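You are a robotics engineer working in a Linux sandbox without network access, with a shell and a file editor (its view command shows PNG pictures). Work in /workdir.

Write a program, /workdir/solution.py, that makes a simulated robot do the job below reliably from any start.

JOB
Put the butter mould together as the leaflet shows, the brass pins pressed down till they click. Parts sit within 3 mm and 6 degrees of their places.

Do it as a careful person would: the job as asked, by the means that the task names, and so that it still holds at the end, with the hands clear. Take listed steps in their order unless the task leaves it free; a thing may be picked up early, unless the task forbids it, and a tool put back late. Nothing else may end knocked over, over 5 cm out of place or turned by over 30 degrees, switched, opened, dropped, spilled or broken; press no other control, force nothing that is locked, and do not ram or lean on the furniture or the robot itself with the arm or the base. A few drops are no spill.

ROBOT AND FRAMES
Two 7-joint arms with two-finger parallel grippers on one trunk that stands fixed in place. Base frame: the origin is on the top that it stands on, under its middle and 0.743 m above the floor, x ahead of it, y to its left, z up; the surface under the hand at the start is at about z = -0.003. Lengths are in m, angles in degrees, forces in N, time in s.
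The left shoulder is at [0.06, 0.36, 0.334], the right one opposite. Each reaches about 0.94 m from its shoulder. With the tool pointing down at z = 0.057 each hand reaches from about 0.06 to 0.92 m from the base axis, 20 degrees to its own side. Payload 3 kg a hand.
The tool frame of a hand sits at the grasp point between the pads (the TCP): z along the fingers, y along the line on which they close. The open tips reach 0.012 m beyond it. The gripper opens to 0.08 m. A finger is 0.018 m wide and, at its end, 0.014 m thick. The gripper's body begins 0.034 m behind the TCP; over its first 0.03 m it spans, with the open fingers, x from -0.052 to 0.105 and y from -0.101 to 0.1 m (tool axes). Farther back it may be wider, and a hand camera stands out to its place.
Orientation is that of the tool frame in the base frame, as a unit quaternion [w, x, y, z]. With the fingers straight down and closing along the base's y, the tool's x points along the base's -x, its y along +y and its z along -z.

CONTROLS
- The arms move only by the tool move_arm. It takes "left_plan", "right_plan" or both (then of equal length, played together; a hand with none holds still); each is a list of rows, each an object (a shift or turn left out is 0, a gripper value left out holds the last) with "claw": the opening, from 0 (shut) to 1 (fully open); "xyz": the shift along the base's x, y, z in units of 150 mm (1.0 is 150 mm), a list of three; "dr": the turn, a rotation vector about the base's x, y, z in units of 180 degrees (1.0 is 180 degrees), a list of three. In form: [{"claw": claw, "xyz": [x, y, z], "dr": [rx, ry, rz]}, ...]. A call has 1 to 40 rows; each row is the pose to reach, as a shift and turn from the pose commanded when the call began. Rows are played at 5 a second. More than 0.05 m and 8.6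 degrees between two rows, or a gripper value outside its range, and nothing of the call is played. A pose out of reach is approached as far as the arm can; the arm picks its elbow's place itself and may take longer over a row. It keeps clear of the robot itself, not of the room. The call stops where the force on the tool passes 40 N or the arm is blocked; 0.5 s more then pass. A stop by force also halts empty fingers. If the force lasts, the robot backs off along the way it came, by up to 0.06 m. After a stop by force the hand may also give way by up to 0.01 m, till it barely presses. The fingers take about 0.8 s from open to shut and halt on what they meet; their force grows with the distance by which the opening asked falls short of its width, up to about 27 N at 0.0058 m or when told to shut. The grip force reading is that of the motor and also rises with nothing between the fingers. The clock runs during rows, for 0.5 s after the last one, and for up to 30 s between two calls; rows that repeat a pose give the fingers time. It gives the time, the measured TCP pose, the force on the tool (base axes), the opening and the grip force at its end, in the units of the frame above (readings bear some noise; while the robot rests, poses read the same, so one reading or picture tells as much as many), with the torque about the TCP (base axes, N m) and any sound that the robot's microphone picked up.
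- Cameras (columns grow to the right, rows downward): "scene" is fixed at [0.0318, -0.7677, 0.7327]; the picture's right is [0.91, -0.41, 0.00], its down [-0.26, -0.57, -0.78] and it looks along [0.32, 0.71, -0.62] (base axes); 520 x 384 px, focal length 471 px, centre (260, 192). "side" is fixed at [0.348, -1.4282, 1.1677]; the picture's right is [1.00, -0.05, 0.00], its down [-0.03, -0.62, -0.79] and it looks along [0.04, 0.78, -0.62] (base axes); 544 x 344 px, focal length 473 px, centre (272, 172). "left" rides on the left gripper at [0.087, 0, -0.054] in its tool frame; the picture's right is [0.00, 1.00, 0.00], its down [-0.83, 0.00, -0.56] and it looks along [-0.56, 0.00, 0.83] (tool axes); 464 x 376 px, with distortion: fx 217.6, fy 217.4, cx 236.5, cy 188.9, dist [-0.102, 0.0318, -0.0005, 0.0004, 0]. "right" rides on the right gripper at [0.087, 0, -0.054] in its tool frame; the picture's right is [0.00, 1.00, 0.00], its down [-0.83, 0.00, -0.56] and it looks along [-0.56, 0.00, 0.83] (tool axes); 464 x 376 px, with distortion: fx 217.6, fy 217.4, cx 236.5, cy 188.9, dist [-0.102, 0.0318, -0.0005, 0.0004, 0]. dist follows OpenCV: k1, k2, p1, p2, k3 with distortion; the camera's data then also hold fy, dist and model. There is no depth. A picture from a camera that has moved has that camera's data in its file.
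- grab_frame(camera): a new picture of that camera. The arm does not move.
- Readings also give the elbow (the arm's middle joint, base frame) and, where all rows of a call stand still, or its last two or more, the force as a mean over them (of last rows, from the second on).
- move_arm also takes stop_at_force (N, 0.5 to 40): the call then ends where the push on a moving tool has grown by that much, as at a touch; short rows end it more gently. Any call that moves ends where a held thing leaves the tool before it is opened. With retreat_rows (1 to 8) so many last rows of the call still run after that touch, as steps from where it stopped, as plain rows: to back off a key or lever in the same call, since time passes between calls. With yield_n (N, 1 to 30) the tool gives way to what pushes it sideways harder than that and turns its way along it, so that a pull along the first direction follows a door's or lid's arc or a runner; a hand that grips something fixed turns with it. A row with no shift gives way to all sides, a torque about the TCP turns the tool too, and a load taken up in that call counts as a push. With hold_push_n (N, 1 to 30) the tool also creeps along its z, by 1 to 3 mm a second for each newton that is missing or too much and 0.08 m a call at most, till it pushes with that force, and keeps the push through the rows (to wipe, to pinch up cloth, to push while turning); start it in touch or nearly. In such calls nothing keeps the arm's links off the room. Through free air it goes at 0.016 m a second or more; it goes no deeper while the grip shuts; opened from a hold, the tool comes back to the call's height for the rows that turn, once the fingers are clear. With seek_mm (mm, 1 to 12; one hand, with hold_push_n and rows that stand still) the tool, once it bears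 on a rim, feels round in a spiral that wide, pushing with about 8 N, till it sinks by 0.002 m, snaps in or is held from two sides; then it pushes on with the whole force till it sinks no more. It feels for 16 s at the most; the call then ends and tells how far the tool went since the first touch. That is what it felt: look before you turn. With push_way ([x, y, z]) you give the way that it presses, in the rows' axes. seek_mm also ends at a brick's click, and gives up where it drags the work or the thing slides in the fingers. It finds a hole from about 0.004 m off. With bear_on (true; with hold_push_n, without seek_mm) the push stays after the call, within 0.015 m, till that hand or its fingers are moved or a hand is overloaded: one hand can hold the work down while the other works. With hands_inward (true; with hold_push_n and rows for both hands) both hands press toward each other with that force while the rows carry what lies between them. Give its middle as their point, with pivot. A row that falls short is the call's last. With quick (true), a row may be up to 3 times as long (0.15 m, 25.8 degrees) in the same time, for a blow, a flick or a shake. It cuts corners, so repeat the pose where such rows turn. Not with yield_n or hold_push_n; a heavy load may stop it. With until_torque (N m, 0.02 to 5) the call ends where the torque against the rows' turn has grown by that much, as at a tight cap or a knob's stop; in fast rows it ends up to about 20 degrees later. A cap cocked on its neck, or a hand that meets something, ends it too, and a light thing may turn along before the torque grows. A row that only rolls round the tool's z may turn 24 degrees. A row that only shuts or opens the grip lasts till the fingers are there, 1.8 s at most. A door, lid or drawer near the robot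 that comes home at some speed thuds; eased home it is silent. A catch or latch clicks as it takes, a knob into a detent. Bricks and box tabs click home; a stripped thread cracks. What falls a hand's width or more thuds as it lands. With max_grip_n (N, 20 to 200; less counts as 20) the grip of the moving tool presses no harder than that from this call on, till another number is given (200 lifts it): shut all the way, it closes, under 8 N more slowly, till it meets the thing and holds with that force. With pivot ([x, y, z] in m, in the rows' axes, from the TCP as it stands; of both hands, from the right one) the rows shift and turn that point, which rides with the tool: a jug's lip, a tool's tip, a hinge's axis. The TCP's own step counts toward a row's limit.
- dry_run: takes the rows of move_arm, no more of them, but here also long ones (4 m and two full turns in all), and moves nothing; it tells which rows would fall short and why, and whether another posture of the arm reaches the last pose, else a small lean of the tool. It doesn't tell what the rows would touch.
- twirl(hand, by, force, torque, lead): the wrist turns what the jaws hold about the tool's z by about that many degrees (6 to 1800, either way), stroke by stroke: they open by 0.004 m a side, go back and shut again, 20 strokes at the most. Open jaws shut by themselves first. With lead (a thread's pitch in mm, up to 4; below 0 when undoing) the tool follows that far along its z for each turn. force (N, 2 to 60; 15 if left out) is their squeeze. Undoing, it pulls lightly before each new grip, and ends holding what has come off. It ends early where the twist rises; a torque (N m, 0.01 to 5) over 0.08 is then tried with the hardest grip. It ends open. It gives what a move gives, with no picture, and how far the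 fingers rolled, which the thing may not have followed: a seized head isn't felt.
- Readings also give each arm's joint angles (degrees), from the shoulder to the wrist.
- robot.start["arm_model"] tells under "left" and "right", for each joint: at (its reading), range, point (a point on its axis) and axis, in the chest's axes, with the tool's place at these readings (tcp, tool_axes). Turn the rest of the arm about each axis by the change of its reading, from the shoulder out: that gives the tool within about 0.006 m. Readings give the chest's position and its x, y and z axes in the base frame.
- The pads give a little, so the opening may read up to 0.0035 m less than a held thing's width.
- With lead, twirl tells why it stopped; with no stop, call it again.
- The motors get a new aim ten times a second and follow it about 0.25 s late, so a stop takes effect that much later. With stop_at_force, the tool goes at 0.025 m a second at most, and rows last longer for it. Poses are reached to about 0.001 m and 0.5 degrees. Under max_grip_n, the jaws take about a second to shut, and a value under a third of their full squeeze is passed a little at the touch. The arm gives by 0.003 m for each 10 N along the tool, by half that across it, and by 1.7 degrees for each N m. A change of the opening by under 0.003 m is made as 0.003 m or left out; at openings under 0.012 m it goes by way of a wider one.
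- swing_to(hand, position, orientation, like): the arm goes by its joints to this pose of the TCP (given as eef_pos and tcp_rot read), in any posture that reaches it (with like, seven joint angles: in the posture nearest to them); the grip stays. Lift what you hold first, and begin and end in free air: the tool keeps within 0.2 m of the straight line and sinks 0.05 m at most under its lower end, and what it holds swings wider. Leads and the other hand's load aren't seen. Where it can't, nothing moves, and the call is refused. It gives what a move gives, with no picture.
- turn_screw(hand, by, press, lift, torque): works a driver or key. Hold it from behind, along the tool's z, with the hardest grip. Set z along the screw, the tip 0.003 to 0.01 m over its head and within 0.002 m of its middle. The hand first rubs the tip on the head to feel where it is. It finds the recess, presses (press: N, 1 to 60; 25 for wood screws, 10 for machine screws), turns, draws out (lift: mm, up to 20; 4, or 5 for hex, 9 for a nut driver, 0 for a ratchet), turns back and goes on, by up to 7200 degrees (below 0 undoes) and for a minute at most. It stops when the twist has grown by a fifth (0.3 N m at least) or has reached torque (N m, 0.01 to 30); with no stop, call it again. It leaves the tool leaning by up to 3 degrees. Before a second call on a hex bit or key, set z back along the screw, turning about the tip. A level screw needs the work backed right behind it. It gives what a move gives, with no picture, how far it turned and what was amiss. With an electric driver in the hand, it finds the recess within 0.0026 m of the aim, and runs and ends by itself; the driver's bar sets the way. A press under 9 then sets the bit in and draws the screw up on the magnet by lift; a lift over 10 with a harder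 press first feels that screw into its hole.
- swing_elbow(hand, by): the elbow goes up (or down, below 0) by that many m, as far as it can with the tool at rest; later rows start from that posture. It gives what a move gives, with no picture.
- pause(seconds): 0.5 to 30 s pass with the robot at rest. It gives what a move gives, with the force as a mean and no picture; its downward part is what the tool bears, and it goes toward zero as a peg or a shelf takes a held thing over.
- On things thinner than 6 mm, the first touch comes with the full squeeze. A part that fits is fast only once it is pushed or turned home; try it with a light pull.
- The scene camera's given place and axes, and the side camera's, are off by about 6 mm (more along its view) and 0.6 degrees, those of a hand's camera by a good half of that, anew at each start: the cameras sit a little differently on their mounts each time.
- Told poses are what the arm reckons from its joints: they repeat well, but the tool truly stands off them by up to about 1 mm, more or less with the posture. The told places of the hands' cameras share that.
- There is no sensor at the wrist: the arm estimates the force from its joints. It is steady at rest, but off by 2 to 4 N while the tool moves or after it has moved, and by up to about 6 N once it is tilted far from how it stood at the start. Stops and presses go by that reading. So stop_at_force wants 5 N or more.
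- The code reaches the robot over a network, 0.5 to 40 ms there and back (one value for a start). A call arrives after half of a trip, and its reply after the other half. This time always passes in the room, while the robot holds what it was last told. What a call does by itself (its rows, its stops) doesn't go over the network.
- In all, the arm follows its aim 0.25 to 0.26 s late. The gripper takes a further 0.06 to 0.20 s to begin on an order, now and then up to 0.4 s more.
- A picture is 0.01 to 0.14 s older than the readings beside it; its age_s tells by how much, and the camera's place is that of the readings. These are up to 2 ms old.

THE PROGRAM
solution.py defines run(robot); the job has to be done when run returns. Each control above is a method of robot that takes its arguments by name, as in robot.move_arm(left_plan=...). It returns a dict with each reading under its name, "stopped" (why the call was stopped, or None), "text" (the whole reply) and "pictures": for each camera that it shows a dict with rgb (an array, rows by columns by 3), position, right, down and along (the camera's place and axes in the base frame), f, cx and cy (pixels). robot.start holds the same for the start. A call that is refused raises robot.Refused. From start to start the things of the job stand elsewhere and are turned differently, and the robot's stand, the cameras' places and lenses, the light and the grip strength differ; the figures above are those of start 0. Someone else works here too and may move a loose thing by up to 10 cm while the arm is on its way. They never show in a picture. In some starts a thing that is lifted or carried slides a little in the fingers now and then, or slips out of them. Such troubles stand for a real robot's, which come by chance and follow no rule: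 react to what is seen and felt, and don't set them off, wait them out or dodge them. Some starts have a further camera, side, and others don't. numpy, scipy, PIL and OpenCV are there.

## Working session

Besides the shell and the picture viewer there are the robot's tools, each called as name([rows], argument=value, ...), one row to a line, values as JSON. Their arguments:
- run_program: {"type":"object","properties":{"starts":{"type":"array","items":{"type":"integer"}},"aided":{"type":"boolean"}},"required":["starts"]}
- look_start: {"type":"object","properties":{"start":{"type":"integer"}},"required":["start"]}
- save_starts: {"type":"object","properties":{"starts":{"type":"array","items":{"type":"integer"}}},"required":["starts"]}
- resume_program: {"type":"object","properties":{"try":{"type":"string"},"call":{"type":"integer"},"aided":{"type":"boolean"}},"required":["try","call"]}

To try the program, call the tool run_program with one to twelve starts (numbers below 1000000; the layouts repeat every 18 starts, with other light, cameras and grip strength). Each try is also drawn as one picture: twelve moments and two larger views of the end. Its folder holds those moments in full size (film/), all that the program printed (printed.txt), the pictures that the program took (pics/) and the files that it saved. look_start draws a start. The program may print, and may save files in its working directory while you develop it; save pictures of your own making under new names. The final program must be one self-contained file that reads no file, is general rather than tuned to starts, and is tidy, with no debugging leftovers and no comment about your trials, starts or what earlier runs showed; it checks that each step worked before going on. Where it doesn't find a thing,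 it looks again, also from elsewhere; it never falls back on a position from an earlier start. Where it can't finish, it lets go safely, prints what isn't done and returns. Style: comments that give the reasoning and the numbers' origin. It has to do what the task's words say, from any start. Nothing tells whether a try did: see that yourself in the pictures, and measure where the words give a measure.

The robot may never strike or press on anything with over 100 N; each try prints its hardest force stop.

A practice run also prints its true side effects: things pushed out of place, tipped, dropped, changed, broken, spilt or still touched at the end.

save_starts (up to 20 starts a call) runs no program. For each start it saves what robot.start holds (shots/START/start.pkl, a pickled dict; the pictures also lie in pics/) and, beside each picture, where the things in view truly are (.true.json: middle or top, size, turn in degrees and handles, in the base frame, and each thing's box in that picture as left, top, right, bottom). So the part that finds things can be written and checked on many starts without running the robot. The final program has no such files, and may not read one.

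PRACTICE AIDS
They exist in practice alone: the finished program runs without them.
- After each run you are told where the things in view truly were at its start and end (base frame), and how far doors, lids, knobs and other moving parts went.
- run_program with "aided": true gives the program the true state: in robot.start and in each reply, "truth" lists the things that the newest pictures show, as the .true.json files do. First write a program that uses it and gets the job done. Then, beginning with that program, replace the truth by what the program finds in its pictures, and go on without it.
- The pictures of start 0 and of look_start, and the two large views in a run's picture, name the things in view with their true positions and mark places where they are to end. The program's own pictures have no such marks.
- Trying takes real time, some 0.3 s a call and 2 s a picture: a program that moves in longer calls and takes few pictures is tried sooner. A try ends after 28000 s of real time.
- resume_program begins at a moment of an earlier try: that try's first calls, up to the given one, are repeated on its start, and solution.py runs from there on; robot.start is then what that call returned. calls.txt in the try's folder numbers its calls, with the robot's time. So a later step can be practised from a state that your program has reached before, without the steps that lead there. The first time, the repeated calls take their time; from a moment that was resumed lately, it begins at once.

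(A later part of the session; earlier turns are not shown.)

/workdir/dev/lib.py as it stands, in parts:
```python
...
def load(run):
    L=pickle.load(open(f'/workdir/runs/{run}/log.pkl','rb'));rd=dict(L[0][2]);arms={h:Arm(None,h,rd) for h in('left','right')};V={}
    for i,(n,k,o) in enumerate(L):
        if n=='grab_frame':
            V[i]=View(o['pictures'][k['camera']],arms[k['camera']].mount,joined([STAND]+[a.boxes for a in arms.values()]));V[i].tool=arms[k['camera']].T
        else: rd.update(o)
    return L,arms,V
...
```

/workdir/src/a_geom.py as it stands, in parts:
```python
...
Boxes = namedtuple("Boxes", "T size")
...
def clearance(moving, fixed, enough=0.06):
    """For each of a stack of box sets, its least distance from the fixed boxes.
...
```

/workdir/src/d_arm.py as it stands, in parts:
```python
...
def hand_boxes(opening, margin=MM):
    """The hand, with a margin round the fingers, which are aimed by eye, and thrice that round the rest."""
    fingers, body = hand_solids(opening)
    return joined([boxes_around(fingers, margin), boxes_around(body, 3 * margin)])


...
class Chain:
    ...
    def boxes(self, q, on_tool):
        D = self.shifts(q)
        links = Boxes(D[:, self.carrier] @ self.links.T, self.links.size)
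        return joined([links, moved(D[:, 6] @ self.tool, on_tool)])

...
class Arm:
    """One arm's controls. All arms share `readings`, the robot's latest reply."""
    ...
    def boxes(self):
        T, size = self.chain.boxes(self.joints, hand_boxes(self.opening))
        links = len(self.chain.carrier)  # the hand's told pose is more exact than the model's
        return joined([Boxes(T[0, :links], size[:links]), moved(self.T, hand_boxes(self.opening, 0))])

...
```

```bash
cd /workdir && cat src/e_job.py src/z_rec.py
```

```text
# ---------------------------------------------------------------------------
# The job
# ---------------------------------------------------------------------------

HOVER = 0.12  # straight moves begin this far over a grip or seat: more than a pin's length
SPARE = 0.016  # the fingers open this much wider than the part
TOUCH = 8  # N; twice the error of the force reading
DETOUR = 5  # setting a part down to grip it anew costs as much as the most awkward direct grasp
# In the table's frame: its top, and the walls' beams 2 cm behind it and 8 cm to its left.
ROOM = boxes_around([cuboid(3000, 3000, (-100, 0)), cuboid((435, 900), 3000, (0, 2000)),
                     cuboid(3000, (765, 1200), (0, 2000))])

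# One carry: who takes which part how, and where on which support it goes; postures are those at HOVER.
Carry = namedtuple("Carry", "cost arm part grasp width start support spot end")


class Job:
    def __init__(self, robot):
        self.robot, readings = robot, dict(robot.start)
        self.arms = self.left, self.right = [Arm(robot, hand, readings) for hand in ("left", "right")]
        self.scene = Scene()
        self.room = None  # boxes in the table's frame, once that is found
        self.base = None
        self.doubtful = []  # things that have to be looked for before going on
        self.seated = []

    # -- getting about ------------------------------------------------------

    def other(self, arm):
        return self.left if arm is self.right else self.right

    def load(self, arm):
        return next((thing for thing in self.scene.things if thing.parent is arm), None)

    def on_tool(self, arm):
        part = self.load(arm)
        return joined([hand_boxes(arm.opening)] + ([moved(part.local, part.shape.boxes)] if part else []))

    def obstacles(self, arm, other_links=None):
        """All that the arm could hit. Of the other arm, which can make way, maybe only the first links."""
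        T, size = self.other(arm).boxes
        groups = [STAND, Boxes(T[:other_links], size[:other_links] + (0, 0, 0, 0.01))]
        groups += [thing.boxes for thing in self.scene.things if thing.parent is not arm]
        return joined(groups + ([moved(self.scene.table.T, self.room)] if self.room else []))

    def choose(self, arm, targets, penalty, obstacles):
        """The cost and posture of the best of these tool poses; 4 cm of room are wanted."""
        q, cost = arm.chain.best(np.array(targets))
        possible = np.isfinite(cost)
        room = arm.chain.room(q[possible], self.on_tool(arm), obstacles)
        cost[possible] += np.where(room > 0, 150 * np.maximum(0.04 - room, 0), np.inf)
        cost[possible] += abs(q[possible] - arm.joints).max(1) / 4
        return (cost + penalty).min(), q[(cost + penalty).argmin()]

    def swing(self, arm, goal):
        arm.parked = False
        for q in arm.route(goal, self.on_tool(arm), self.obstacles(arm)):
            arm.swing(q)

    def park(self, arm, keep_clear=()):
        """Hold the hand high, away from the table's middle."""
        places = itertools.product(range(-120, 121, 10), ((0.33, 0.55), (0.45, 0.55), (0.4, 0.7), (0.55, 0.45)))
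        targets = np.array([arm.out(bearing, *place) @ DOWN for bearing, place in places])
        away = norm((targets - self.scene.table.T)[:, :2, 3], axis=1)
        cost, q = self.choose(arm, targets, 15 * np.maximum(0.6 - away, 0), joined([self.obstacles(arm), *keep_clear]))
        if np.isinf(cost):
            raise Setback(f"the {arm.hand} arm cannot make way")
        self.swing(arm, q)
        arm.parked = True

    def travel(self, arm, goal):
        """Swing to a posture, after the other arm has made way."""
        other, wanted = self.other(arm), arm.chain.boxes(goal, self.on_tool(arm))
        if not other.parked or clearance(wanted, Boxes(*(column[2:] for column in other.boxes))) < 0.05:
            self.park(other, [Boxes(wanted.T[0], wanted.size + (0, 0, 0, 0.025))])
        self.swing(arm, goal)

    # -- looking ------------------------------------------------------------

    def picture(self, arm):
        arm.readings.update(self.robot.pause(seconds=0.5))  # pictures lag the readings, so come to rest first
        picture = self.robot.grab_frame(camera=arm.hand)["pictures"][arm.hand]
        return View(picture, arm.mount, joined([STAND, self.left.boxes, self.right.boxes]))

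    def look_at(self, point, distance, arms, slant=0, heading=None):
        """A picture of the point by the best placed of the arms; the heading counts from its bearing."""
        ways = np.array(list(itertools.product(range(-180, 180, 15), (0, 12, 24, 36, 48), (1, 1.25))))
        penalty = abs(ways[:, 1] - slant) / 15 + 4 * (ways[:, 2] - 1)
        if heading is not None:
            penalty += abs((ways[:, 0] - heading + 180) % 360 - 180) / 30
        options = []
        for arm in arms:
            targets = [pose(point) @ turn("z", arm.bearing(point) + yaw) @ turn("y", -lean) @ DOWN
                       @ pose((0, 0, -distance * farther)) @ inv(CAMERA) for yaw, lean, farther in ways]
            options.append((*self.choose(arm, targets, penalty, self.obstacles(arm, 2)), arm))
        cost, q, arm = min(options, key=lambda option: option[0])
        if np.isinf(cost):
            return []
        self.travel(arm, q)
        return [self.picture(arm)]

    def overview(self, heading=None):
        """Four pictures along the table; from 0.42 m each shows about 0.8 x 0.5 m."""
        stations = ((self.right, -0.45), (self.right, -0.1), (self.left, 0.4), (self.left, 0.1))
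        views = []
        for arm, y in stations:
            point = apply(self.scene.table.T, (0, y, 0))
            views += self.look_at(point, 0.42, [arm], 0, heading) or self.look_at(point, 0.42, self.arms, 0, heading)
        return views

    def survey(self, attempt):
        """Find the table and all things, and calibrate the cameras on them."""
        scene, right = self.scene, self.right
        for arm in self.arms:
            arm.move(raised(arm.T, max(0.42 - arm.T[2, 3], 0)))  # well above the leaflet
        views = [self.picture(arm) for arm in self.arms]
        # Till the walls are known only the right arm swings, drawn in over the table.
        bearing = np.clip(right.bearing(right.T[:3, 3]), -40, 40)
        for heading in np.array([90, 35, -30]) + 10 * attempt:
            targets = [right.out(bearing, 0.36, 0.45) @ turn("z", heading - bearing) @ turn("y", 10) @ DOWN]
            cost, q = self.choose(right, targets, 0, self.obstacles(right))
            if np.isfinite(cost):
                self.swing(right, q)
                views.append(self.picture(right))
        scene.things = []
        fill = scene.find_table(views)
        note('table', fill, to_vector(scene.table.T))  #DEV
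        if fill < 0.15:
            raise Setback("the table was not found")
        centre = scene.table.T[:3, 3]

        def discover(shape, freedom, enough):
            thing = Thing(shape, scene.table, pose(), freedom)
            scene.things += [thing] + [Thing(part, thing, slot, SLOTTED) for part, slot in RACKS.get(shape, ())]
            match = scene.find(thing, views, centre, TABLE[1] / 2)
            note('discover', thing, match, np.round([r[0] for r in scene.results], 2))  #DEV
            if match < enough:
                raise Setback(f"the {shape.name} was not found")
            thing.freedom = LYING
            return thing

        # Till the things are known, keep above the tallest of them, the pins.
        self.room = joined([ROOM, boxes_around([cuboid(*TABLE / MM, (0, 115))])])
        leaflet = discover(LEAFLET, LYING + play((0, 0, 2), 0), 0.3)
        views += self.overview(None if attempt == 0 else 120 * attempt)
        scene.find_table(views)
        scene.find(leaflet, views, leaflet.middle, 0.1)
        note('table', to_vector(scene.table.T))  #DEV
        self.base = discover(BASE, LYING + play((0, 0, 10), 0), SURE)
        for arm, heading in itertools.product(self.arms, (-70, 70)):
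            views += self.look_at(self.base.middle, 0.27, [arm], 24, heading)
        unknowns = [scene.table, self.left.mount, self.right.mount]
        scene.adjust(views, unknowns + [self.base], (12, 8, 5, 3, 2))
        scene.adjust(views, [leaflet], (12, 8, 5, 3))
        for shape in (LONG_DRAINER, SHORT_DRAINER, PRESSER, BLOCK, YOKE, YOKE):
            discover(shape, LYING, SEEN)
        scene.things.remove(leaflet)  # its model is too rough to calibrate on
        scene.adjust(views[5:], unknowns + scene.things + views[5:], (5, 3, 2, 2))
        scene.things.append(leaflet)
        self.room = ROOM
        note('calibrated', *unknowns, *scene.things)  #DEV

    def observe(self, arm, wanted):
        """Take a picture; measure the arm's load and the wanted thing, and notice what was moved."""
        scene, view, part = self.scene, self.picture(arm), self.load(arm)
        if part:
            self.check_grip(arm)
            scene.adjust([view], [part], (5, 3, 2, 2))
            steady, offset = scene.match([part], [view])[0], part.offset
            slides = itertools.product((0, -5, 5, -10, 10), (0, 6), (0, -7, 7))
            starts = [(part.rest, part.offset + play((x, 0, z), (0, pitch, 0))) for x, z, pitch in slides]
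            match = scene.best_of(part, starts, [view], (10, 7, 4, 3, 2))
            if match < steady + 0.03:
                part.offset = offset
            note('held', part, match, steady)  #DEV
        found = wanted is scene.table or scene.track(wanted, view)
        for thing in scene.things:
            if thing.parent is scene.table and thing is not wanted and thing.shape is not LEAFLET:
                match, count = scene.match(scene.group(thing), [view])
                if count > 50 and match < 0.3:
                    scene.track(thing, view)
        if not found:
            self.doubtful.append(wanted)
            raise Setback(f"the {wanted.shape.name} is not where it was")
        return view

    def seek(self, thing):
        """Look for a thing that is gone from its place, from several sides, then all over the table."""
        scene, centre, views = self.scene, thing.middle * (1, 1, 0), []
        arms = [arm for arm in self.arms if not self.load(arm)]
        before = (thing.rest, thing.offset)
        for heading in (-60, 60, 180, None):
            views += self.look_at(centre, 0.33, arms, 12, heading) if heading else self.overview()
            results = []
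            for rest in resting_poses(thing.shape) if thing.shape.grip is not None else [pose()]:
                thing.put(scene.table, rest, LYING)
                results.append((scene.find(thing, views, centre, 0.22 if heading else 0.8), thing.rest, thing.offset))
            match, thing.rest, thing.offset = max(results, key=lambda result: result[0])
            note('seek', thing, match, np.round([r[0] for r in results], 2))  #DEV
            if match > SEEN:
                return
            thing.rest, thing.offset = before
        raise Setback(f"the {thing.shape.name} was not found")

    # -- planning -----------------------------------------------------------

    def reach(self, arm, shape, T, tools, widths):
        """For a part at T, the cost of each grasp (infinite if not possible) and its posture at HOVER."""
        obstacles = joined([self.obstacles(arm, 2), moved(T, shape.boxes)])
        targets, lifts = T @ tools, np.array([raised(pose(), height) for height in (0, HOVER / 2, HOVER)])
        costs, postures = np.full(len(tools), np.inf), np.zeros((len(tools), 7))
        from_above = (targets[:, 2, 2] < 0.1) & (abs(targets[:, 2, 1]) < 0.35)
        for width in np.unique(widths.round(4)):
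            hand = hand_boxes(min(width + SPARE, 0.08))
            index = np.flatnonzero(from_above & (widths.round(4) == width))
            index = index[clearance(moved(targets[index], hand), obstacles, MM) > 0]
            if not len(index):
                continue
            q, cost = arm.chain.inverse((lifts @ targets[index, None]).reshape(-1, 4, 4))
            q, cost = q.reshape(len(index), 3, -1, 7), cost.reshape(len(index), 3, -1).max(1)
            for _ in range(4):  # the cheapest postures in turn, till one has room
                rows = np.flatnonzero(np.isfinite(cost.min(1)) & np.isinf(costs[index]))
                best = cost[rows].argmin(1)
                room = arm.chain.room(q[rows, :, best].reshape(-1, 7), hand, obstacles).reshape(-1, 3).min(1)
                costs[index[rows]] = np.where(room > 0, cost[rows, best], np.inf)
                postures[index[rows]], cost[rows, best] = q[rows, 2, best], np.inf
        return costs, postures

    def free_spots(self, part):
        """Poses on the table, well clear of all things and of each other, near the mould."""
        table, shape = self.scene.table, part.shape
        places = np.array([pose((x, y, 0)) for x in np.arange(-0.3, 0.31, 0.03) for y in np.arange(-0.57, 0.58, 0.03)])
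        column = boxes_around([cuboid(0, 0, (100, 110))], 0.09)
        others = [thing.boxes for thing in self.scene.things if thing is not part] + [STAND]
        others += [Boxes(*(column_[:1] for column_ in arm.boxes)) for arm in self.arms]
        places = places[clearance(moved(table.T @ places @ pose((0, 0, -0.1)), column), joined(others)) > 0]
        # An arm is at its best about 0.5 m from its shoulder.
        unease = sum((norm((table.T @ places)[:, :2, 3] - arm.chain.shoulder[:2], axis=1) - 0.5) ** 2 for arm in self.arms)
        chosen = []
        for place in places[unease.argsort()]:
            if len(chosen) < 5 and all(norm(place - old) > 0.12 for old in chosen):
                chosen.append(place)
        rests = [pose()] if part.T[2, 2] > 0.9 else resting_poses(shape)
        return [place @ turn("z", yaw) @ rest for place in chosen for rest in rests for yaw in range(0, 360, 60)]

    def plan(self, parts, seats):
        """The cheapest carry of one of the parts to a seat, or to a spot from where that is easy."""
        shape, table = parts[0].shape, self.scene.table
        tools, widths, costs = grasps(shape)
        held = [part for part in parts if part.parent in self.arms]
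        if held:  # only the grasp that it has will do for this carry
            part, arm = held[0], held[0].parent
            tools, widths, costs = np.r_[tools, [inv(part.local)]], np.r_[widths, arm.opening], np.r_[costs, 0]
            takes = [(arm, part, np.r_[np.full(len(costs) - 1, np.inf), 0], np.zeros((len(costs), 7)))]
        else:
            takes = [(arm, part, *self.reach(arm, shape, part.T, tools, widths)) for arm in self.arms for part in parts]

        def puts(support, spot):
            return {arm: self.reach(arm, shape, support.T @ spot, tools, widths) for arm in self.arms}

        def carries(support, spot, put, extra):
            for arm, part, take, starts in takes:
                total = costs + take + put[arm][0] + extra
                k = total.argmin()
                yield Carry(total[k], arm, part, tools[k], widths[k], starts[k], support, spot, put[arm][1][k])

        options, seating = [], {arm: np.inf for arm in self.arms}
        for spot in (seat @ E for seat in seats for E in equal_turns(shape)):
            put = puts(self.base, spot)
            options += carries(self.base, spot, put, 0)
            seating = {arm: np.minimum(seating[arm], put[arm][0]) for arm in self.arms}
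        for spot in self.free_spots((held or parts)[0]):
            if min(option.cost for option in options) < DETOUR + 2:
                break
            put = puts(table, spot)
            options += carries(table, spot, put, DETOUR + min((costs + put[a][0] + seating[a]).min() for a in self.arms))
        best = min(options, key=lambda option: option.cost)
        if np.isinf(best.cost):
            raise Setback(f"no way to bring a {shape.name} to its seat")
        note('plan', best.arm.hand, best.part, best.cost, to_vector(inv(DOWN) @ best.grasp), best.support is table, best.spot[:3, 3])  #DEV
        return best

    # -- handling -----------------------------------------------------------

    def check_grip(self, arm):
        """Notice that the load has left the fingers: no part is thinner than 7 mm."""
        part = self.load(arm)
        if part and arm.opening < 0.005:
            part.hand_to(self.scene.table, LYING)
            part.rest[2, 3] = 0
            self.doubtful.append(part)
            raise Setback(f"the {part.shape.name} slipped out of the fingers")

    def take(self, carry):
        arm, part, scene = carry.arm, carry.part, self.scene
        ground, planned = part if part.parent is scene.table else part.parent, part.T
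        self.travel(arm, carry.start)
        opening = min(carry.width + SPARE, 0.08)
        for height in (0.05, 0.03):  # at 0.03 the fingertips are still over the part
            view = self.observe(arm, ground)
            if part is not ground:
                scene.adjust([view], [ground, part], (4, 3, 2))
            note('aim', part, *scene.match([part], [view]))  #DEV
            hand = moved((part.T @ carry.grasp)[None], hand_boxes(opening))
            if differs(planned, part.T, 0.012, 8) or clearance(hand, self.obstacles(arm)) < -2 * MM:
                raise Setback(f"things near the {part.shape.name} have been moved")
            arm.set_opening(opening)
            arm.move(raised(part.T @ carry.grasp, height), 0.015)
        arm.move(part.T @ carry.grasp, 0.005, stop_at_force=TOUCH)
        if differs(arm.T, part.T @ carry.grasp, 3 * MM, 3):
            raise Setback(f"the fingers met something on the way to the {part.shape.name}")
        arm.set_opening(0)
        if abs(arm.opening - carry.width) > 0.0045:
            arm.set_opening(opening)
            raise Setback(f"the fingers did not close on the {part.shape.name}")
        part.put(arm, inv(carry.grasp), HELD_ROUND if part.shape.is_round else HELD)
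        arm.move(raised(arm.T, 0.03), 0.005)  # gently out of its slot
        arm.move(raised(arm.T, HOVER - 0.03), 0.015)
        self.check_grip(arm)

    def put(self, carry):
        arm, part, support, spot = carry.arm, carry.part, carry.support, carry.spot
        planned = support.T
        self.travel(arm, carry.end)

        def over(height):
            return raised(support.T @ spot @ inv(part.local), height)

        heights = np.arange(0.006, HOVER, 0.002)
        rising = moved(np.array([raised(support.T @ spot, h) for h in heights]), part.shape.boxes)
        entry = heights[np.argmax(clearance(rising, self.obstacles(arm)) > 5 * MM)]
        for attempt in range(5):
            self.observe(arm, support)
            if differs(planned, support.T, 0.012, 5):
                raise Setback("the mould has been moved")
            arm.move(over(entry), 0.015)
            if attempt == 0:
                continue
            if differs(arm.T, over(entry), 0.3 * MM, 0.15):
                arm.move(over(entry))
            reply = arm.move(over(-2.5 * MM), 0.003, stop_at_force=TOUCH)
            self.check_grip(arm)
            short = (arm.T - over(0))[2, 3]
            note('short', short * 1000, part)  #DEV
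            if short < (8 if part.shape is PIN and support is self.base else 2) * MM:
                break
            arm.move(raised(arm.T, entry - short), 0.01)
        else:
            raise Setback(f"the {part.shape.name} does not go into its place")
        if part.shape is PIN and support is self.base:
            for _ in range(12):
                if "snap" in reply["text"]:
                    break
                reply = arm.move(raised(arm.T, -2 * MM), MM)
                note('press', (arm.T - over(0))[2, 3] * 1000)  #DEV
        self.release(arm, support, spot)
        arm.move(raised(arm.T, 0.06), 0.01)

    def release(self, arm, support, spot):
        self.load(arm).put(support, spot, SLOTTED if support is self.base else LYING)
        arm.set_opening(arm.opening + SPARE)

    def check_seat(self, carry):
        part = carry.part
        view = self.observe(carry.arm, self.base)
        self.scene.adjust([view], [self.base, part])
        match = self.scene.match([part], [view])[0]
        note('seat', part, match)  #DEV
        self.seated.append(part)

    def rise(self):
        """Bring the hands straight up out of the work."""
        for arm in self.arms:
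            missing = self.scene.table.T[2, 3] + 0.2 - arm.T[2, 3]
            if missing > 0.01:
                arm.move(raised(arm.T, min(missing, HOVER)), 0.02)

    def fit_next(self, shape, seats):
        """Seat one more part of this kind, looking and planning anew after each setback."""
        for _ in range(8):
            try:
                while self.doubtful:
                    self.seek(self.doubtful[0])
                    self.doubtful.pop(0)
                parts = [t for t in self.scene.things if t.shape is shape and t not in self.seated]
                taken = [t.rest[:3, 3] for t in self.seated if t.shape is shape]
                carry = self.plan(parts, [s for s in seats if all(norm(s[:3, 3] - p) > 0.01 for p in taken)])
                if not self.load(carry.arm):
                    self.take(carry)
                self.put(carry)
                if carry.support is self.base:
                    self.check_seat(carry)
                    return True
            except (Setback, self.robot.Refused) as setback:
                print(f"{shape.name}: {setback}")
                note('SETBACK', str(setback))  #DEV
                for arm in self.arms:
                    try:
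                        self.check_grip(arm)
                    except Setback as slip:
                        print(slip)
            finally:
                self.rise()
        return False


def run(robot):
    job = Job(robot)
    for attempt in range(3):
        try:
            job.survey(attempt)
            break
        except (Setback, robot.Refused) as setback:
            print(f"survey: {setback}")
    else:
        return
    if SURVEY_ONLY: return  #DEV
    for shape, seats in STEPS:
        for _ in seats:
            if not job.fit_next(shape, seats):
                print("not done:", shape.name)
                return
    print("done")


# ======== development recorder (not part of the final file) ========
import pickle as _pk, time as _tm, traceback as _tb
LOG = []; TXT = []; STATE = {}; JOB = []
_NAMES = {'butter mould base':BASE,'carved print block':BLOCK,'grooved side':SIDE,'end piece':END,'wooden yoke':YOKE,'brass pin':PIN,'butter presser':PRESSER,'long drainer':LONG_DRAINER,'short drainer':SHORT_DRAINER,'leaflet':LEAFLET}
_U = np.array([1e3] * 3 + [57.3] * 3)
def _fmt(x):
    if isinstance(x, Thing):
        tr = next((o['truth'] for n, k, o in LOG[::-1] if 'truth' in o and any(_NAMES.get(t['name']) is x.shape for t in o['truth'])), [])
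        c = apply(x.T, (x.shape.corners.min(0) + x.shape.corners.max(0)) / 2); yaw = np.degrees(np.arctan2(x.T[1, 0], x.T[0, 0]))
        per = 360 / len(equal_turns(x.shape))
        e = [np.r_[(c - t['centre']) * 1e3, (yaw - t['yaw'] - 90 * (x.shape is LEAFLET) + per / 2) % per - per / 2, t['tilt']] for t in tr if _NAMES.get(t['name']) is x.shape]
        return '<%s off%s%s>' % (x.shape.name.split()[0], _fmt((x.offset * _U).round(1)), ' err' + _fmt(min(e, key=lambda v: norm(v[:3])).round(1)) if e else '')
    if isinstance(x, Frame): return _fmt((x.offset * _U).round(2))
    if isinstance(x, (np.ndarray, list, tuple)): return '[' + ' '.join('%g' % round(float(v), 3) for v in np.ravel(x)) + ']'
    if isinstance(x, (float, np.floating)): return '%.2f' % x
    return str(x)
def _snap():
    if not JOB: return
    j = JOB[0]; sc = j.scene; key = lambda p: 'table' if p is sc.table else p.hand if isinstance(p, Arm) else sc.things.index(p)
    i = max([i for i, l in enumerate(LOG) if l[0] == 'grab_frame'], default=0)
    STATE[i] = dict(things=[(t.shape.name, key(t.parent), t.rest.copy(), t.offset.copy(), t.freedom, t in j.seated) for t in sc.things], table=(sc.table.rest, sc.table.offset), mounts={a.hand: a.mount.offset for a in j.arms})
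def note(*a): TXT.append('%d> ' % (len(LOG) - 1) + ' '.join(_fmt(x) for x in a))
_run = run; _init = Job.__init__
def _i(s, r): _init(s, r); JOB.append(s)
Job.__init__ = _i
class _Rec:
    def __init__(s, r): s.r = r; s.start = r.start; s.Refused = r.Refused; LOG.append(('start', {}, r.start))
    def __getattr__(s, n):
        def f(**k):
            if n != 'pause' and LOG[-1][0] == 'grab_frame': _snap()
            try: o = getattr(s.r, n)(**k)
            except s.Refused as e:
                LOG.append((n, k, {'refused': str(e)})); note('REFUSED', n, e); raise
            LOG.append((n, k, o))
            h = k.get('hand') or k.get('camera') or ('left' if 'left_plan' in k else 'right')
            x = [l for l in o['text'].split('\n') if l and not l.startswith(('time', 'left_', 'right_', 'chest', 'left joints', 'right joints'))] if n != 'grab_frame' else []
            if h + '_eef_pos' in o and (n != 'pause' or len(x) > 1):
                off = ''
                if 'like' in k and abs(np.array(k['like']) - o[h + '_joint angles']).max() > 8: off = 'OFF ' + _fmt(np.round(k['like']))
                TXT.append('  #%d ' % (len(LOG) - 1) + ' '.join(_fmt(v) for v in (n[:4], h[0], o['time'], np.array(o[h + '_eef_pos']) * 1e3, np.round(o[h + '_joint angles']), o[h + '_wrist_force'], o[h + '_gripper_width'] * 1e3, o['stopped'] or '', ' | '.join(x), off)))
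            return o
        return f
def run(robot):
    t0 = _tm.time()
    try: _run(_Rec(robot))
    finally:
        _snap(); print('cpu', round(_tm.process_time()), 'calls', len(LOG), 'pics', sum(l[0] == 'grab_frame' for l in LOG))
        _pk.dump(LOG, open('log.pkl', 'wb')); _pk.dump(STATE, open('state.pkl', 'wb')); open('notes.txt', 'w').write('\n'.join(TXT) + '\n')
```

View /workdir/start0/pics/000_scene.png

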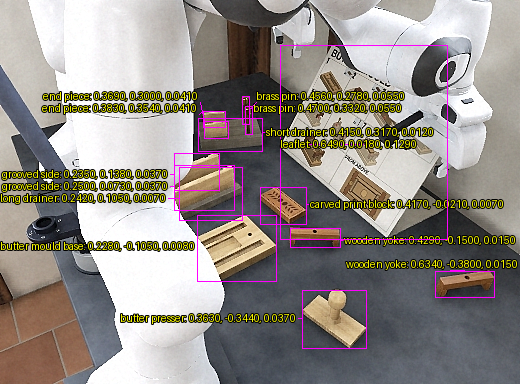

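```bash
cd /workdir && cat dev/lib.py dev/ed.py dev/show.py n.sh src/x_guard.py dev/guard.py; ls dev runs shots
```

```text
import pickle,time,sys,functools,os
exec(''.join(open('/workdir/src/'+f).read() for f in('a_geom.py','b_shapes.py','c_vision.py','d_arm.py','e_job.py') if os.path.exists('/workdir/src/'+f)))
np.set_printoptions(suppress=True,linewidth=220)
NAMES={'butter mould base':BASE,'carved print block':BLOCK,'grooved side':SIDE,'end piece':END,'wooden yoke':YOKE,'brass pin':PIN,'butter presser':PRESSER,'long drainer':LONG_DRAINER,'short drainer':SHORT_DRAINER,'leaflet':LEAFLET}
TR=pickle.load(open('/workdir/dev/truth18.pkl','rb'))
U=np.array([1e3]*3+[57.3]*3)
if 'STAND' not in globals():STAND = joined([boxes_around([cuboid(110,110,(0,60)),cuboid((-110,70),56,(60,115))],.005),capsule(np.array([0,0,.11]),(-.12,0,.9),.03)])
def tposes(th): return [(NAMES[t['name']],pose([*t['centre'][:2],t['foot_top_z'][0]])@turn('z',t['yaw']+90*(t['name']=='leaflet'))) for t in th]
def terr(th,tp):
    e=[to_vector(inv(T@E)@th.T)*U for k,T in tp if k is th.shape for E in ([pose(),turn('z',180)] if k is SIDE else equal_turns(k))]
    return min(e,key=lambda v:norm(v)).round(1) if e else None
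def load(run):
    L=pickle.load(open(f'/workdir/runs/{run}/log.pkl','rb'));rd=dict(L[0][2]);arms={h:Arm(None,h,rd) for h in('left','right')};V={}
    for i,(n,k,o) in enumerate(L):
        if n=='grab_frame':
            V[i]=View(o['pictures'][k['camera']],arms[k['camera']].mount,joined([STAND]+[a.boxes for a in arms.values()]));V[i].tool=arms[k['camera']].T
        else: rd.update(o)
    return L,arms,V
def overlay(v,sc,k=2,things=None):
    im=cv2.resize(v.image[:,:,::-1].clip(0,255).astype(np.uint8),None,fx=k,fy=k,interpolation=cv2.INTER_CUBIC)
    for t in things or sc.things:
        e=v.edges(t,sc.things,3)
        for u,r,w in zip(v.project(e.points)[0],e.misses,e.weights):
            cv2.circle(im,tuple(np.round(((u+.5)*k-.5)*16).astype(int)),12,(0,255,0) if abs(r)<1 and w>.2 else(0,0,255),-1,cv2.LINE_AA,4)
    return im
def sheet(ims,c,name='a'):
    ims=list(ims)+[ims[0]*0]*(-len(ims)%c)
    cv2.imwrite(f'/workdir/dev/{name}.png',np.vstack([np.hstack(ims[i:i+c]) for i in range(0,len(ims),c)]))
note=lambda *a:None
BYNAME={s.name:s for s in NAMES.values()}
class Fake:
    def __init__(s,st):s.start=st;s.Refused=KeyError
@functools.cache
def logs(run): return pickle.load(open(f'/workdir/runs/{run}/log.pkl','rb')),pickle.load(open(f'/workdir/runs/{run}/state.pkl','rb'))
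def mkview(run,j,i):
    L,S=logs(run);rd=dict(L[0][2])
    for n,k,o in L[:i]:rd.update(o)
    h=L[i][1]['camera']
    return View(L[i][2]['pictures'][h],getattr(j,h).mount,joined([STAND]+[Arm(None,a,rd).boxes for a in('left','right')]))
def restore(run,i):
    """job as it stood after working on picture i; that view; its arm"""
    L,S=logs(run);rd=dict(L[0][2])
    for n,k,o in L[:i]:rd.update(o)
    j=Job(Fake(rd));st=S[i];sc=j.scene;sc.table.rest,sc.table.offset=st['table'];j.room=ROOM
    for a in j.arms:a.mount.offset=st['mounts'][a.hand]
    sc.things=[Thing(BYNAME[t[0]],None,t[2],t[4]) for t in st['things']]
    for th,t in zip(sc.things,st['things']):
        th.parent=sc.table if t[1]=='table' else getattr(j,t[1]) if isinstance(t[1],str) else sc.things[t[1]];th.offset=t[3]
        if t[5]:j.seated.append(th)
        if th.shape is BASE:j.base=th
    return j,mkview(run,j,i),getattr(j,L[i][1]['camera'])
def err(x,run,i):
    L,S=logs(run);tr=L[i][2].get('truth',[])
    c=apply(x.T,(x.shape.corners.min(0)+x.shape.corners.max(0))/2);yaw=np.degrees(np.arctan2(x.T[1,0],x.T[0,0]));per=360/len(equal_turns(x.shape))
    e=[np.r_[(c-t['centre'])*1e3,(yaw-t['yaw']-90*(x.shape is LEAFLET)+per/2)%per-per/2,np.degrees(np.arccos(min(1,x.T[2,2])))-t['tilt']] for t in tr if NAMES.get(t['name']) is x.shape]
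    return min(e,key=lambda v:norm(v[:3])).round(1) if e else np.full(5,np.nan)
class Ed:
    def __init__(s,f): s.f='/workdir/src/'+f; s.s=open(s.f).read()
    def __enter__(s): return s
    def __exit__(s,e,*a):
        if e is None: open(s.f,'w').write(s.s)
    def r(s,a,b):
        assert s.s.count(a)==1,(s.s.count(a),a); s.s=s.s.replace(a,b)
    def span(s,a,b,new):
        assert s.s.count(a)==1,(s.s.count(a),a); i=s.s.index(a);j=s.s.index(b,i) if b else len(s.s); s.s=s.s[:i]+new+s.s[j:]
import pickle,cv2,numpy as np,sys
# show.py out cols scale run:call,call ...
ims=[]
for a in sys.argv[4:]:
    r,_,c=a.partition(':');L=pickle.load(open(f'/workdir/runs/{r}/log.pkl','rb'))
    sel=None
    if c:
        sel=[]
        for x in c.split(','):
            lo,_,hi=x.partition('-');sel+=range(int(lo),int(hi or lo)+1)
    for i,(n,k,o) in enumerate(L):
        if n=='grab_frame' and (sel is None or i in sel):
            im=o['pictures'][k['camera']]['rgb'][:,:,::-1].copy();s=float(sys.argv[3]);im=cv2.resize(im,(int(464*s),int(376*s)),interpolation=cv2.INTER_AREA if s<1 else cv2.INTER_CUBIC)
            cv2.putText(im,f'{r} #{i} {k["camera"][0]}',(3,14),0,.45,(0,0,255),1);ims.append(im)
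c=int(sys.argv[2]);ims+=[ims[0]*0]*(-len(ims)%c)
cv2.imwrite(f'/workdir/dev/{sys.argv[1]}.png',np.vstack([np.hstack(ims[i:i+c]) for i in range(0,len(ims),c)]))
#!/bin/bash
# n.sh run from to : notes between two calls
awk -v a=$2 -v b=$3 '{n=$1; gsub(/[#>]/,"",n); if(n+0>=a && n+0<=b) print}' /workdir/runs/$1/notes.txt | sed -E 's/stopped in row ([0-9]+) \([a-z]+ hand\): the force on the tool changed.*/TOUCH/' | cut -c1-${4:-200}
import pickle,time
def run(robot):
    rd=dict(robot.start);L,R=[Arm(robot,h,rd) for h in('left','right')]
    for a in(L,R):a.move(raised(a.T,.42-a.T[2,3]))
    L.swing(L.chain.best(np.array([L.out(20,.4,.7)@DOWN]))[0][0])
    R.swing(R.chain.best(np.array([pose((.4,-.05,.3))@DOWN]))[0][0])
    rng=np.random.default_rng(0);out=[];t0=time.time()
    for n in range(900):
        kind=('other','own','stand')[n%3] if n<450 else ('other','own')[n%2]
        c,ang=dict(other=((.06,.36),rng.uniform(-80,-10)),own=((.06,-.36),rng.uniform(-10,80)),stand=((0,0),rng.uniform(-60,60)))[kind]
        z=rng.uniform(.03,.26);d=np.r_[np.cos(np.radians(ang)),np.sin(np.radians(ang)),0]
        A=turn('z',rng.uniform(-130,170))@DOWN@turn('y',rng.choice([0,0,rng.uniform(-55,55),rng.uniform(-55,55)]))
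        Ts=[pose(np.r_[c,z]+d*r)@A for r in .40-np.arange(40)*.008]
        rows=[{'xyz':((T-R.T)[:3,3]/.15).tolist(),'dr':(to_vector(T@inv(R.T))[3:]/np.pi).tolist()} for T in Ts]
        try: out.append((kind,Ts,robot.dry_run(right_plan=rows)['text']))
        except robot.Refused as e: out.append((kind,Ts,'REFUSED '+str(e)))
        if time.time()-t0>900:break
    pickle.dump((rd,out),open('guard.pkl','wb'));print(len(out),time.time()-t0)
    for o in out[:3]:print(o[2][:700])
from lib import *
import re,collections
from scipy.optimize import least_squares
rd,out=pickle.load(open('../runs/012_start0/guard.pkl','rb'));L,R=[Arm(None,h,rd) for h in('left','right')]
D=[];cnt=collections.Counter()
for kind,Ts,t in out:
    m=re.search(r'\(row (\d+): ([^;]*); short by ([\d.]+) m and ([\d.]+)',t)
    cnt[kind,m and re.sub(r'[\d.-]+','',m[2])]+=1
    if m and int(m[1])>1 and ('meet' in m[2]) and float(m[4])<1:
        i=int(m[1])-1;D.append((kind,m[2],(Ts[i]+Ts[i-1])/2))
for k,v in cnt.items():print(k,v)
hb=hand_boxes(.08,0)
im=np.full((700,1800,3),255,np.uint8);cols=[(0,0,255),(0,160,0),(255,0,0),(0,0,0),(255,0,255),(0,200,200),(200,200,0),(100,100,100)]
E=[]
for kind,why,T in D:
    q,c=R.chain.best(T[None])
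    if not np.isfinite(c[0]):continue
    B=R.chain.boxes(q,hb);c=dict(other=(.06,.36),own=(.06,-.36),stand=(0,0))[kind];E.append((kind,why,q[0],T))
    zs=np.arange(0,.4,.005);P=np.c_[0*zs+c[0],0*zs+c[1],zs];best=[]
    for k in range(4,len(B.size)):
        l=apply(inv(B.T[0,k]),P);d=norm(np.maximum(abs(l)-B.size[k,:3],0),axis=1)-B.size[k,3];best.append((d.min(),zs[d.argmin()],k))
    d,z,k=min(best);g=0 if k<7 else 1 if k<13 else k-11
    x0=600*['other','own','stand'].index(kind)
    cv2.circle(im,(int(x0+d*2500),int(690-z*1600)),3,cols[g],-1 if 'body' in why else 1)
for x0 in(0,600,1200):
    for d in(0,.05,.1,.15,.2):im[::4,int(x0+d*2500)]=0
for z in(0,.1,.2,.3):im[int(690-z*1600),::4]=0
cv2.imwrite('a.png',im);pickle.dump(E,open('guardE.pkl','wb'))
dev:
a.png
all_scene.png
b.png
ed.py
feas.py
feas2.py
guard.py
guardE.pkl
kin0.py
lay.py
lay.txt
layouts.png
lib.py
lib0.py
ov
plot.py
shapefit.py
shapefit2.py
sheet.py
show.py
t1.py
t2.py
t3.py
t4.py
truth18.pkl
vis0.py

runs:
002_start1
003_start0
004_start0
005_start0
007_start0
008_start0
009_start1
009_start25
009_start3
009_start6
010_start0
011_start1
011_start2
011_start3
011_start4
011_start6
011_start8
012_start0

shots:
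0
1
10
11
12
13
14
15
16
17
18
2
23
25
3
36
4
41
43
6
8
9
```

View /workdir/dev/layouts.png

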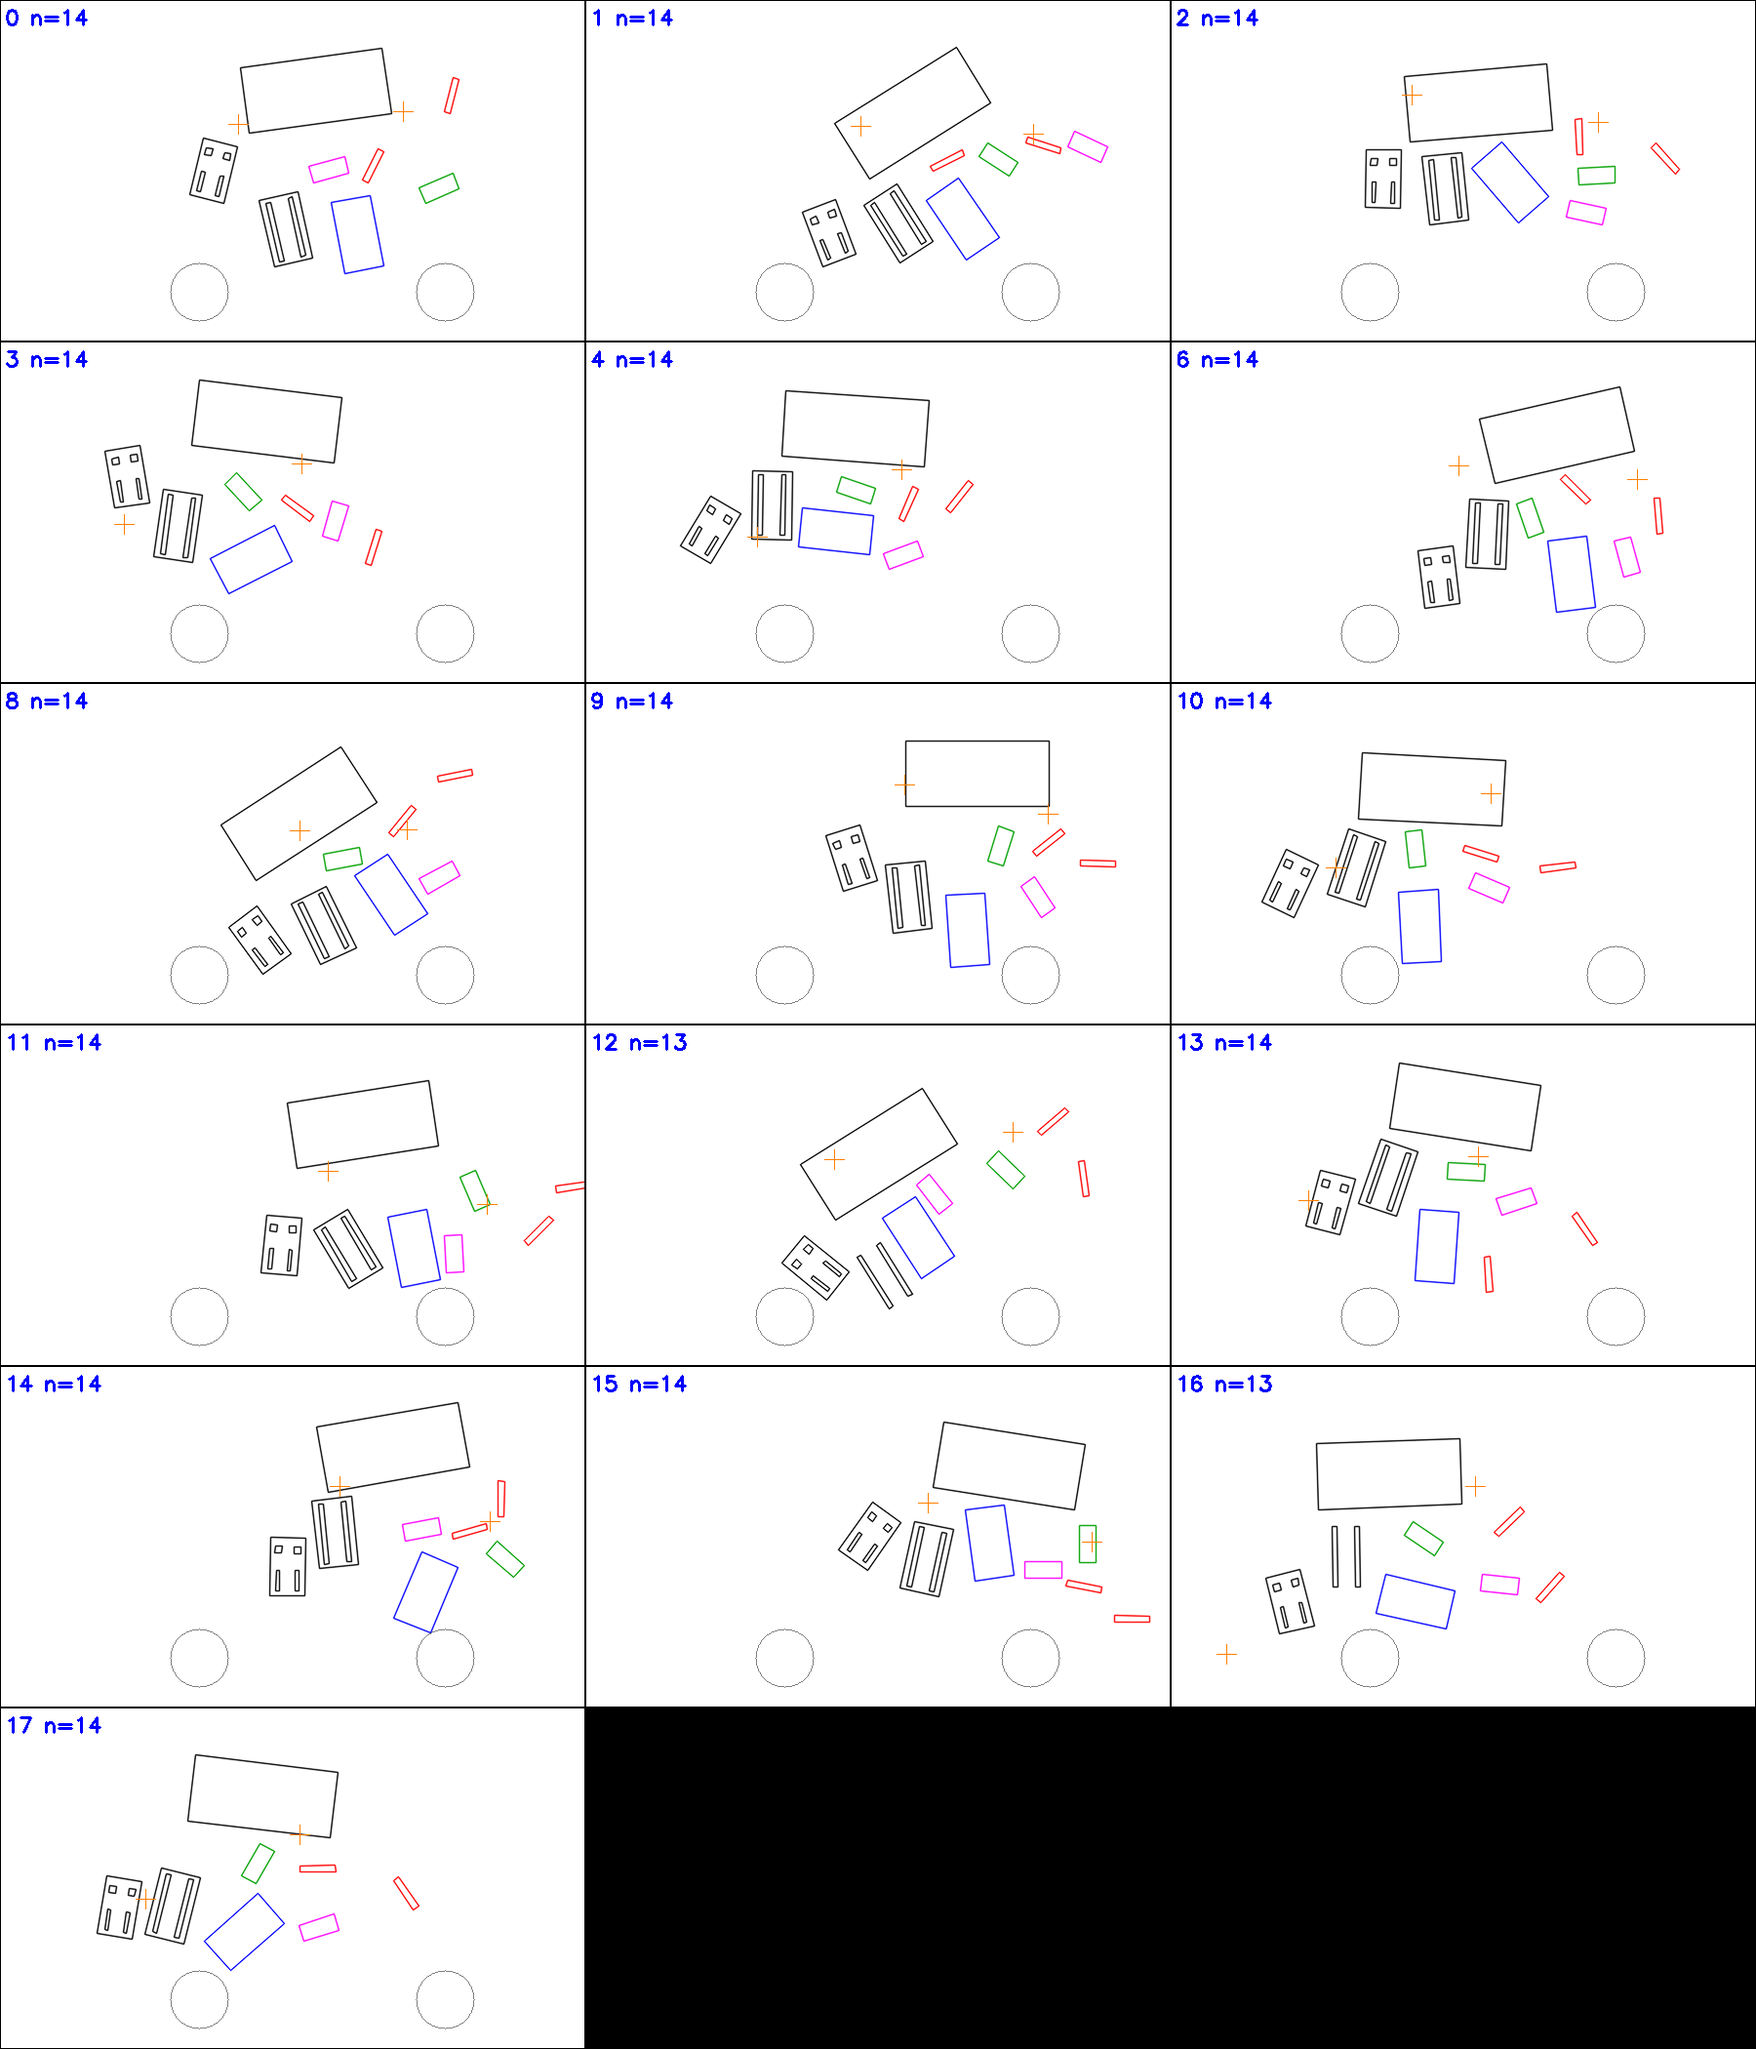

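```bash
cd /workdir/dev && cat > g2.py <<'EOF'
from lib import *
import collections
E=pickle.load(open('guardE.pkl','rb'))
rd,out=pickle.load(open('../runs/012_start0/guard.pkl','rb'));L,R=[Arm(None,h,rd) for h in('left','right')]
print(collections.Counter((k,w) for k,w,q,T in E), np.degrees(L.joints).round())
hb=hand_boxes(.08,0)
res=collections.defaultdict(list)
for kind,why,q,T in E:
    B=R.chain.boxes(q,hb)
    col=L.boxes if kind=='other' else Boxes(B.T[0],B.size)
    best=min((clearance(Boxes(B.T[:,k:k+1],B.size[k:k+1]),Boxes(col.T[j:j+1],col.size[j:j+1]),1)[0],k,j) for k in range(4,len(B.size)) for j in (0,1,2))
    res[kind,why[-12:],best[1] if best[1]<7 or best[1]>12 else 7,best[2]].append(best[0]*1000)
for k in sorted(res): print(k,len(res[k]),np.percentile(res[k],[0,10,50,90,100]).round())
EOF
python g2.py
```

```text
Counter({('other', 'the arm would meet the other arm'): 237, ('other', "the arm would meet the robot's body"): 82, ('own', "the arm would meet the robot's body"): 51, ('stand', "the arm would meet the robot's body"): 44, ('stand', 'the arm would meet the other arm'): 1}) [-18. -14.  -1.  77.  -0. 116.   0.]
('other', 'he other arm', 4, 0) 237 [0. 0. 0. 0. 0.]
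('other', "robot's body", 4, 0) 82 [0. 0. 0. 0. 0.]
('own', "robot's body", 4, 0) 51 [0. 0. 0. 0. 0.]
('stand', 'he other arm', 4, 0) 1 [0. 0. 0. 0. 0.]
('stand', "robot's body", 4, 0) 44 [0. 0. 0. 0. 0.]
```

```bash
cd /workdir/dev && sed -i 's/,1)\[0\],k,j/,1.)[0],k,j/' g2.py && python g2.py
```

```text
Counter({('other', 'the arm would meet the other arm'): 237, ('other', "the arm would meet the robot's body"): 82, ('own', "the arm would meet the robot's body"): 51, ('stand', "the arm would meet the robot's body"): 44, ('stand', 'the arm would meet the other arm'): 1}) [-18. -14.  -1.  77.  -0. 116.   0.]
('other', 'he other arm', 5, 0) 3 [-30. -30. -28. -15. -12.]
('other', 'he other arm', 5, 1) 57 [-39. -31.  -5.  10.  83.]
('other', 'he other arm', 5, 2) 1 [-7. -7. -7. -7. -7.]
('other', 'he other arm', 6, 0) 1 [-16. -16. -16. -16. -16.]
('other', 'he other arm', 6, 1) 63 [-9.  1.  7. 12. 17.]
('other', 'he other arm', 7, 0) 1 [40. 40. 40. 40. 40.]
('other', 'he other arm', 13, 0) 7 [-25. -22.  -7.  25.  33.]
('other', 'he other arm', 14, 0) 2 [-4. -2.  6. 14. 16.]
('other', 'he other arm', 14, 1) 52 [-14. -10.   5.  36.  69.]
('other', 'he other arm', 15, 0) 1 [80. 80. 80. 80. 80.]
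('other', 'he other arm', 15, 1) 16 [-9. -5.  1. 10. 16.]
('other', 'he other arm', 16, 0) 6 [-14. -13.  -7.  37.  60.]
('other', 'he other arm', 16, 1) 19 [-5. -4.  1.  9. 13.]
('other', 'he other arm', 17, 1) 8 [-27. -12.  -4.  11.  18.]
('other', "robot's body", 5, 1) 33 [-50. -23.  10. 171. 238.]
('other', "robot's body", 6, 0) 2 [-9. -6.  6. 17. 20.]
('other', "robot's body", 6, 1) 13 [  4.   8.  14.  98. 152.]
('other', "robot's body", 13, 0) 6 [17. 18. 20. 24. 24.]
('other', "robot's body", 14, 0) 7 [ 14.  17.  25.  83. 163.]
('other', "robot's body", 14, 1) 5 [ 51.  58.  80. 138. 150.]
('other', "robot's body", 16, 0) 5 [22. 25. 35. 74. 99.]
('other', "robot's body", 16, 1) 4 [  8.   9.  46.  98. 105.]
('other', "robot's body", 17, 1) 7 [  8.  11.  70. 134. 139.]
('own', "robot's body", 4, 2) 8 [39. 39. 40. 41. 41.]
('own', "robot's body", 5, 0) 1 [12. 12. 12. 12. 12.]
('own', "robot's body", 5, 1) 4 [ 4.  4. 10. 22. 26.]
('own', "robot's body", 6, 1) 7 [-13. -11.   5.  26.  39.]
('own', "robot's body", 7, 0) 3 [25. 26. 30. 34. 35.]
('own', "robot's body", 13, 0) 4 [16. 18. 27. 32. 32.]
('own', "robot's body", 14, 0) 13 [17. 20. 28. 30. 31.]
('own', "robot's body", 16, 0) 5 [21. 26. 34. 36. 37.]
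('own', "robot's body", 16, 1) 6 [-36. -34. -18.  15.  21.]
('stand', 'he other arm', 4, 2) 1 [14. 14. 14. 14. 14.]
('stand', "robot's body", 4, 1) 1 [37. 37. 37. 37. 37.]
('stand', "robot's body", 4, 2) 42 [27. 37. 41. 43. 44.]
('stand', "robot's body", 5, 1) 1 [9. 9. 9. 9. 9.]
```

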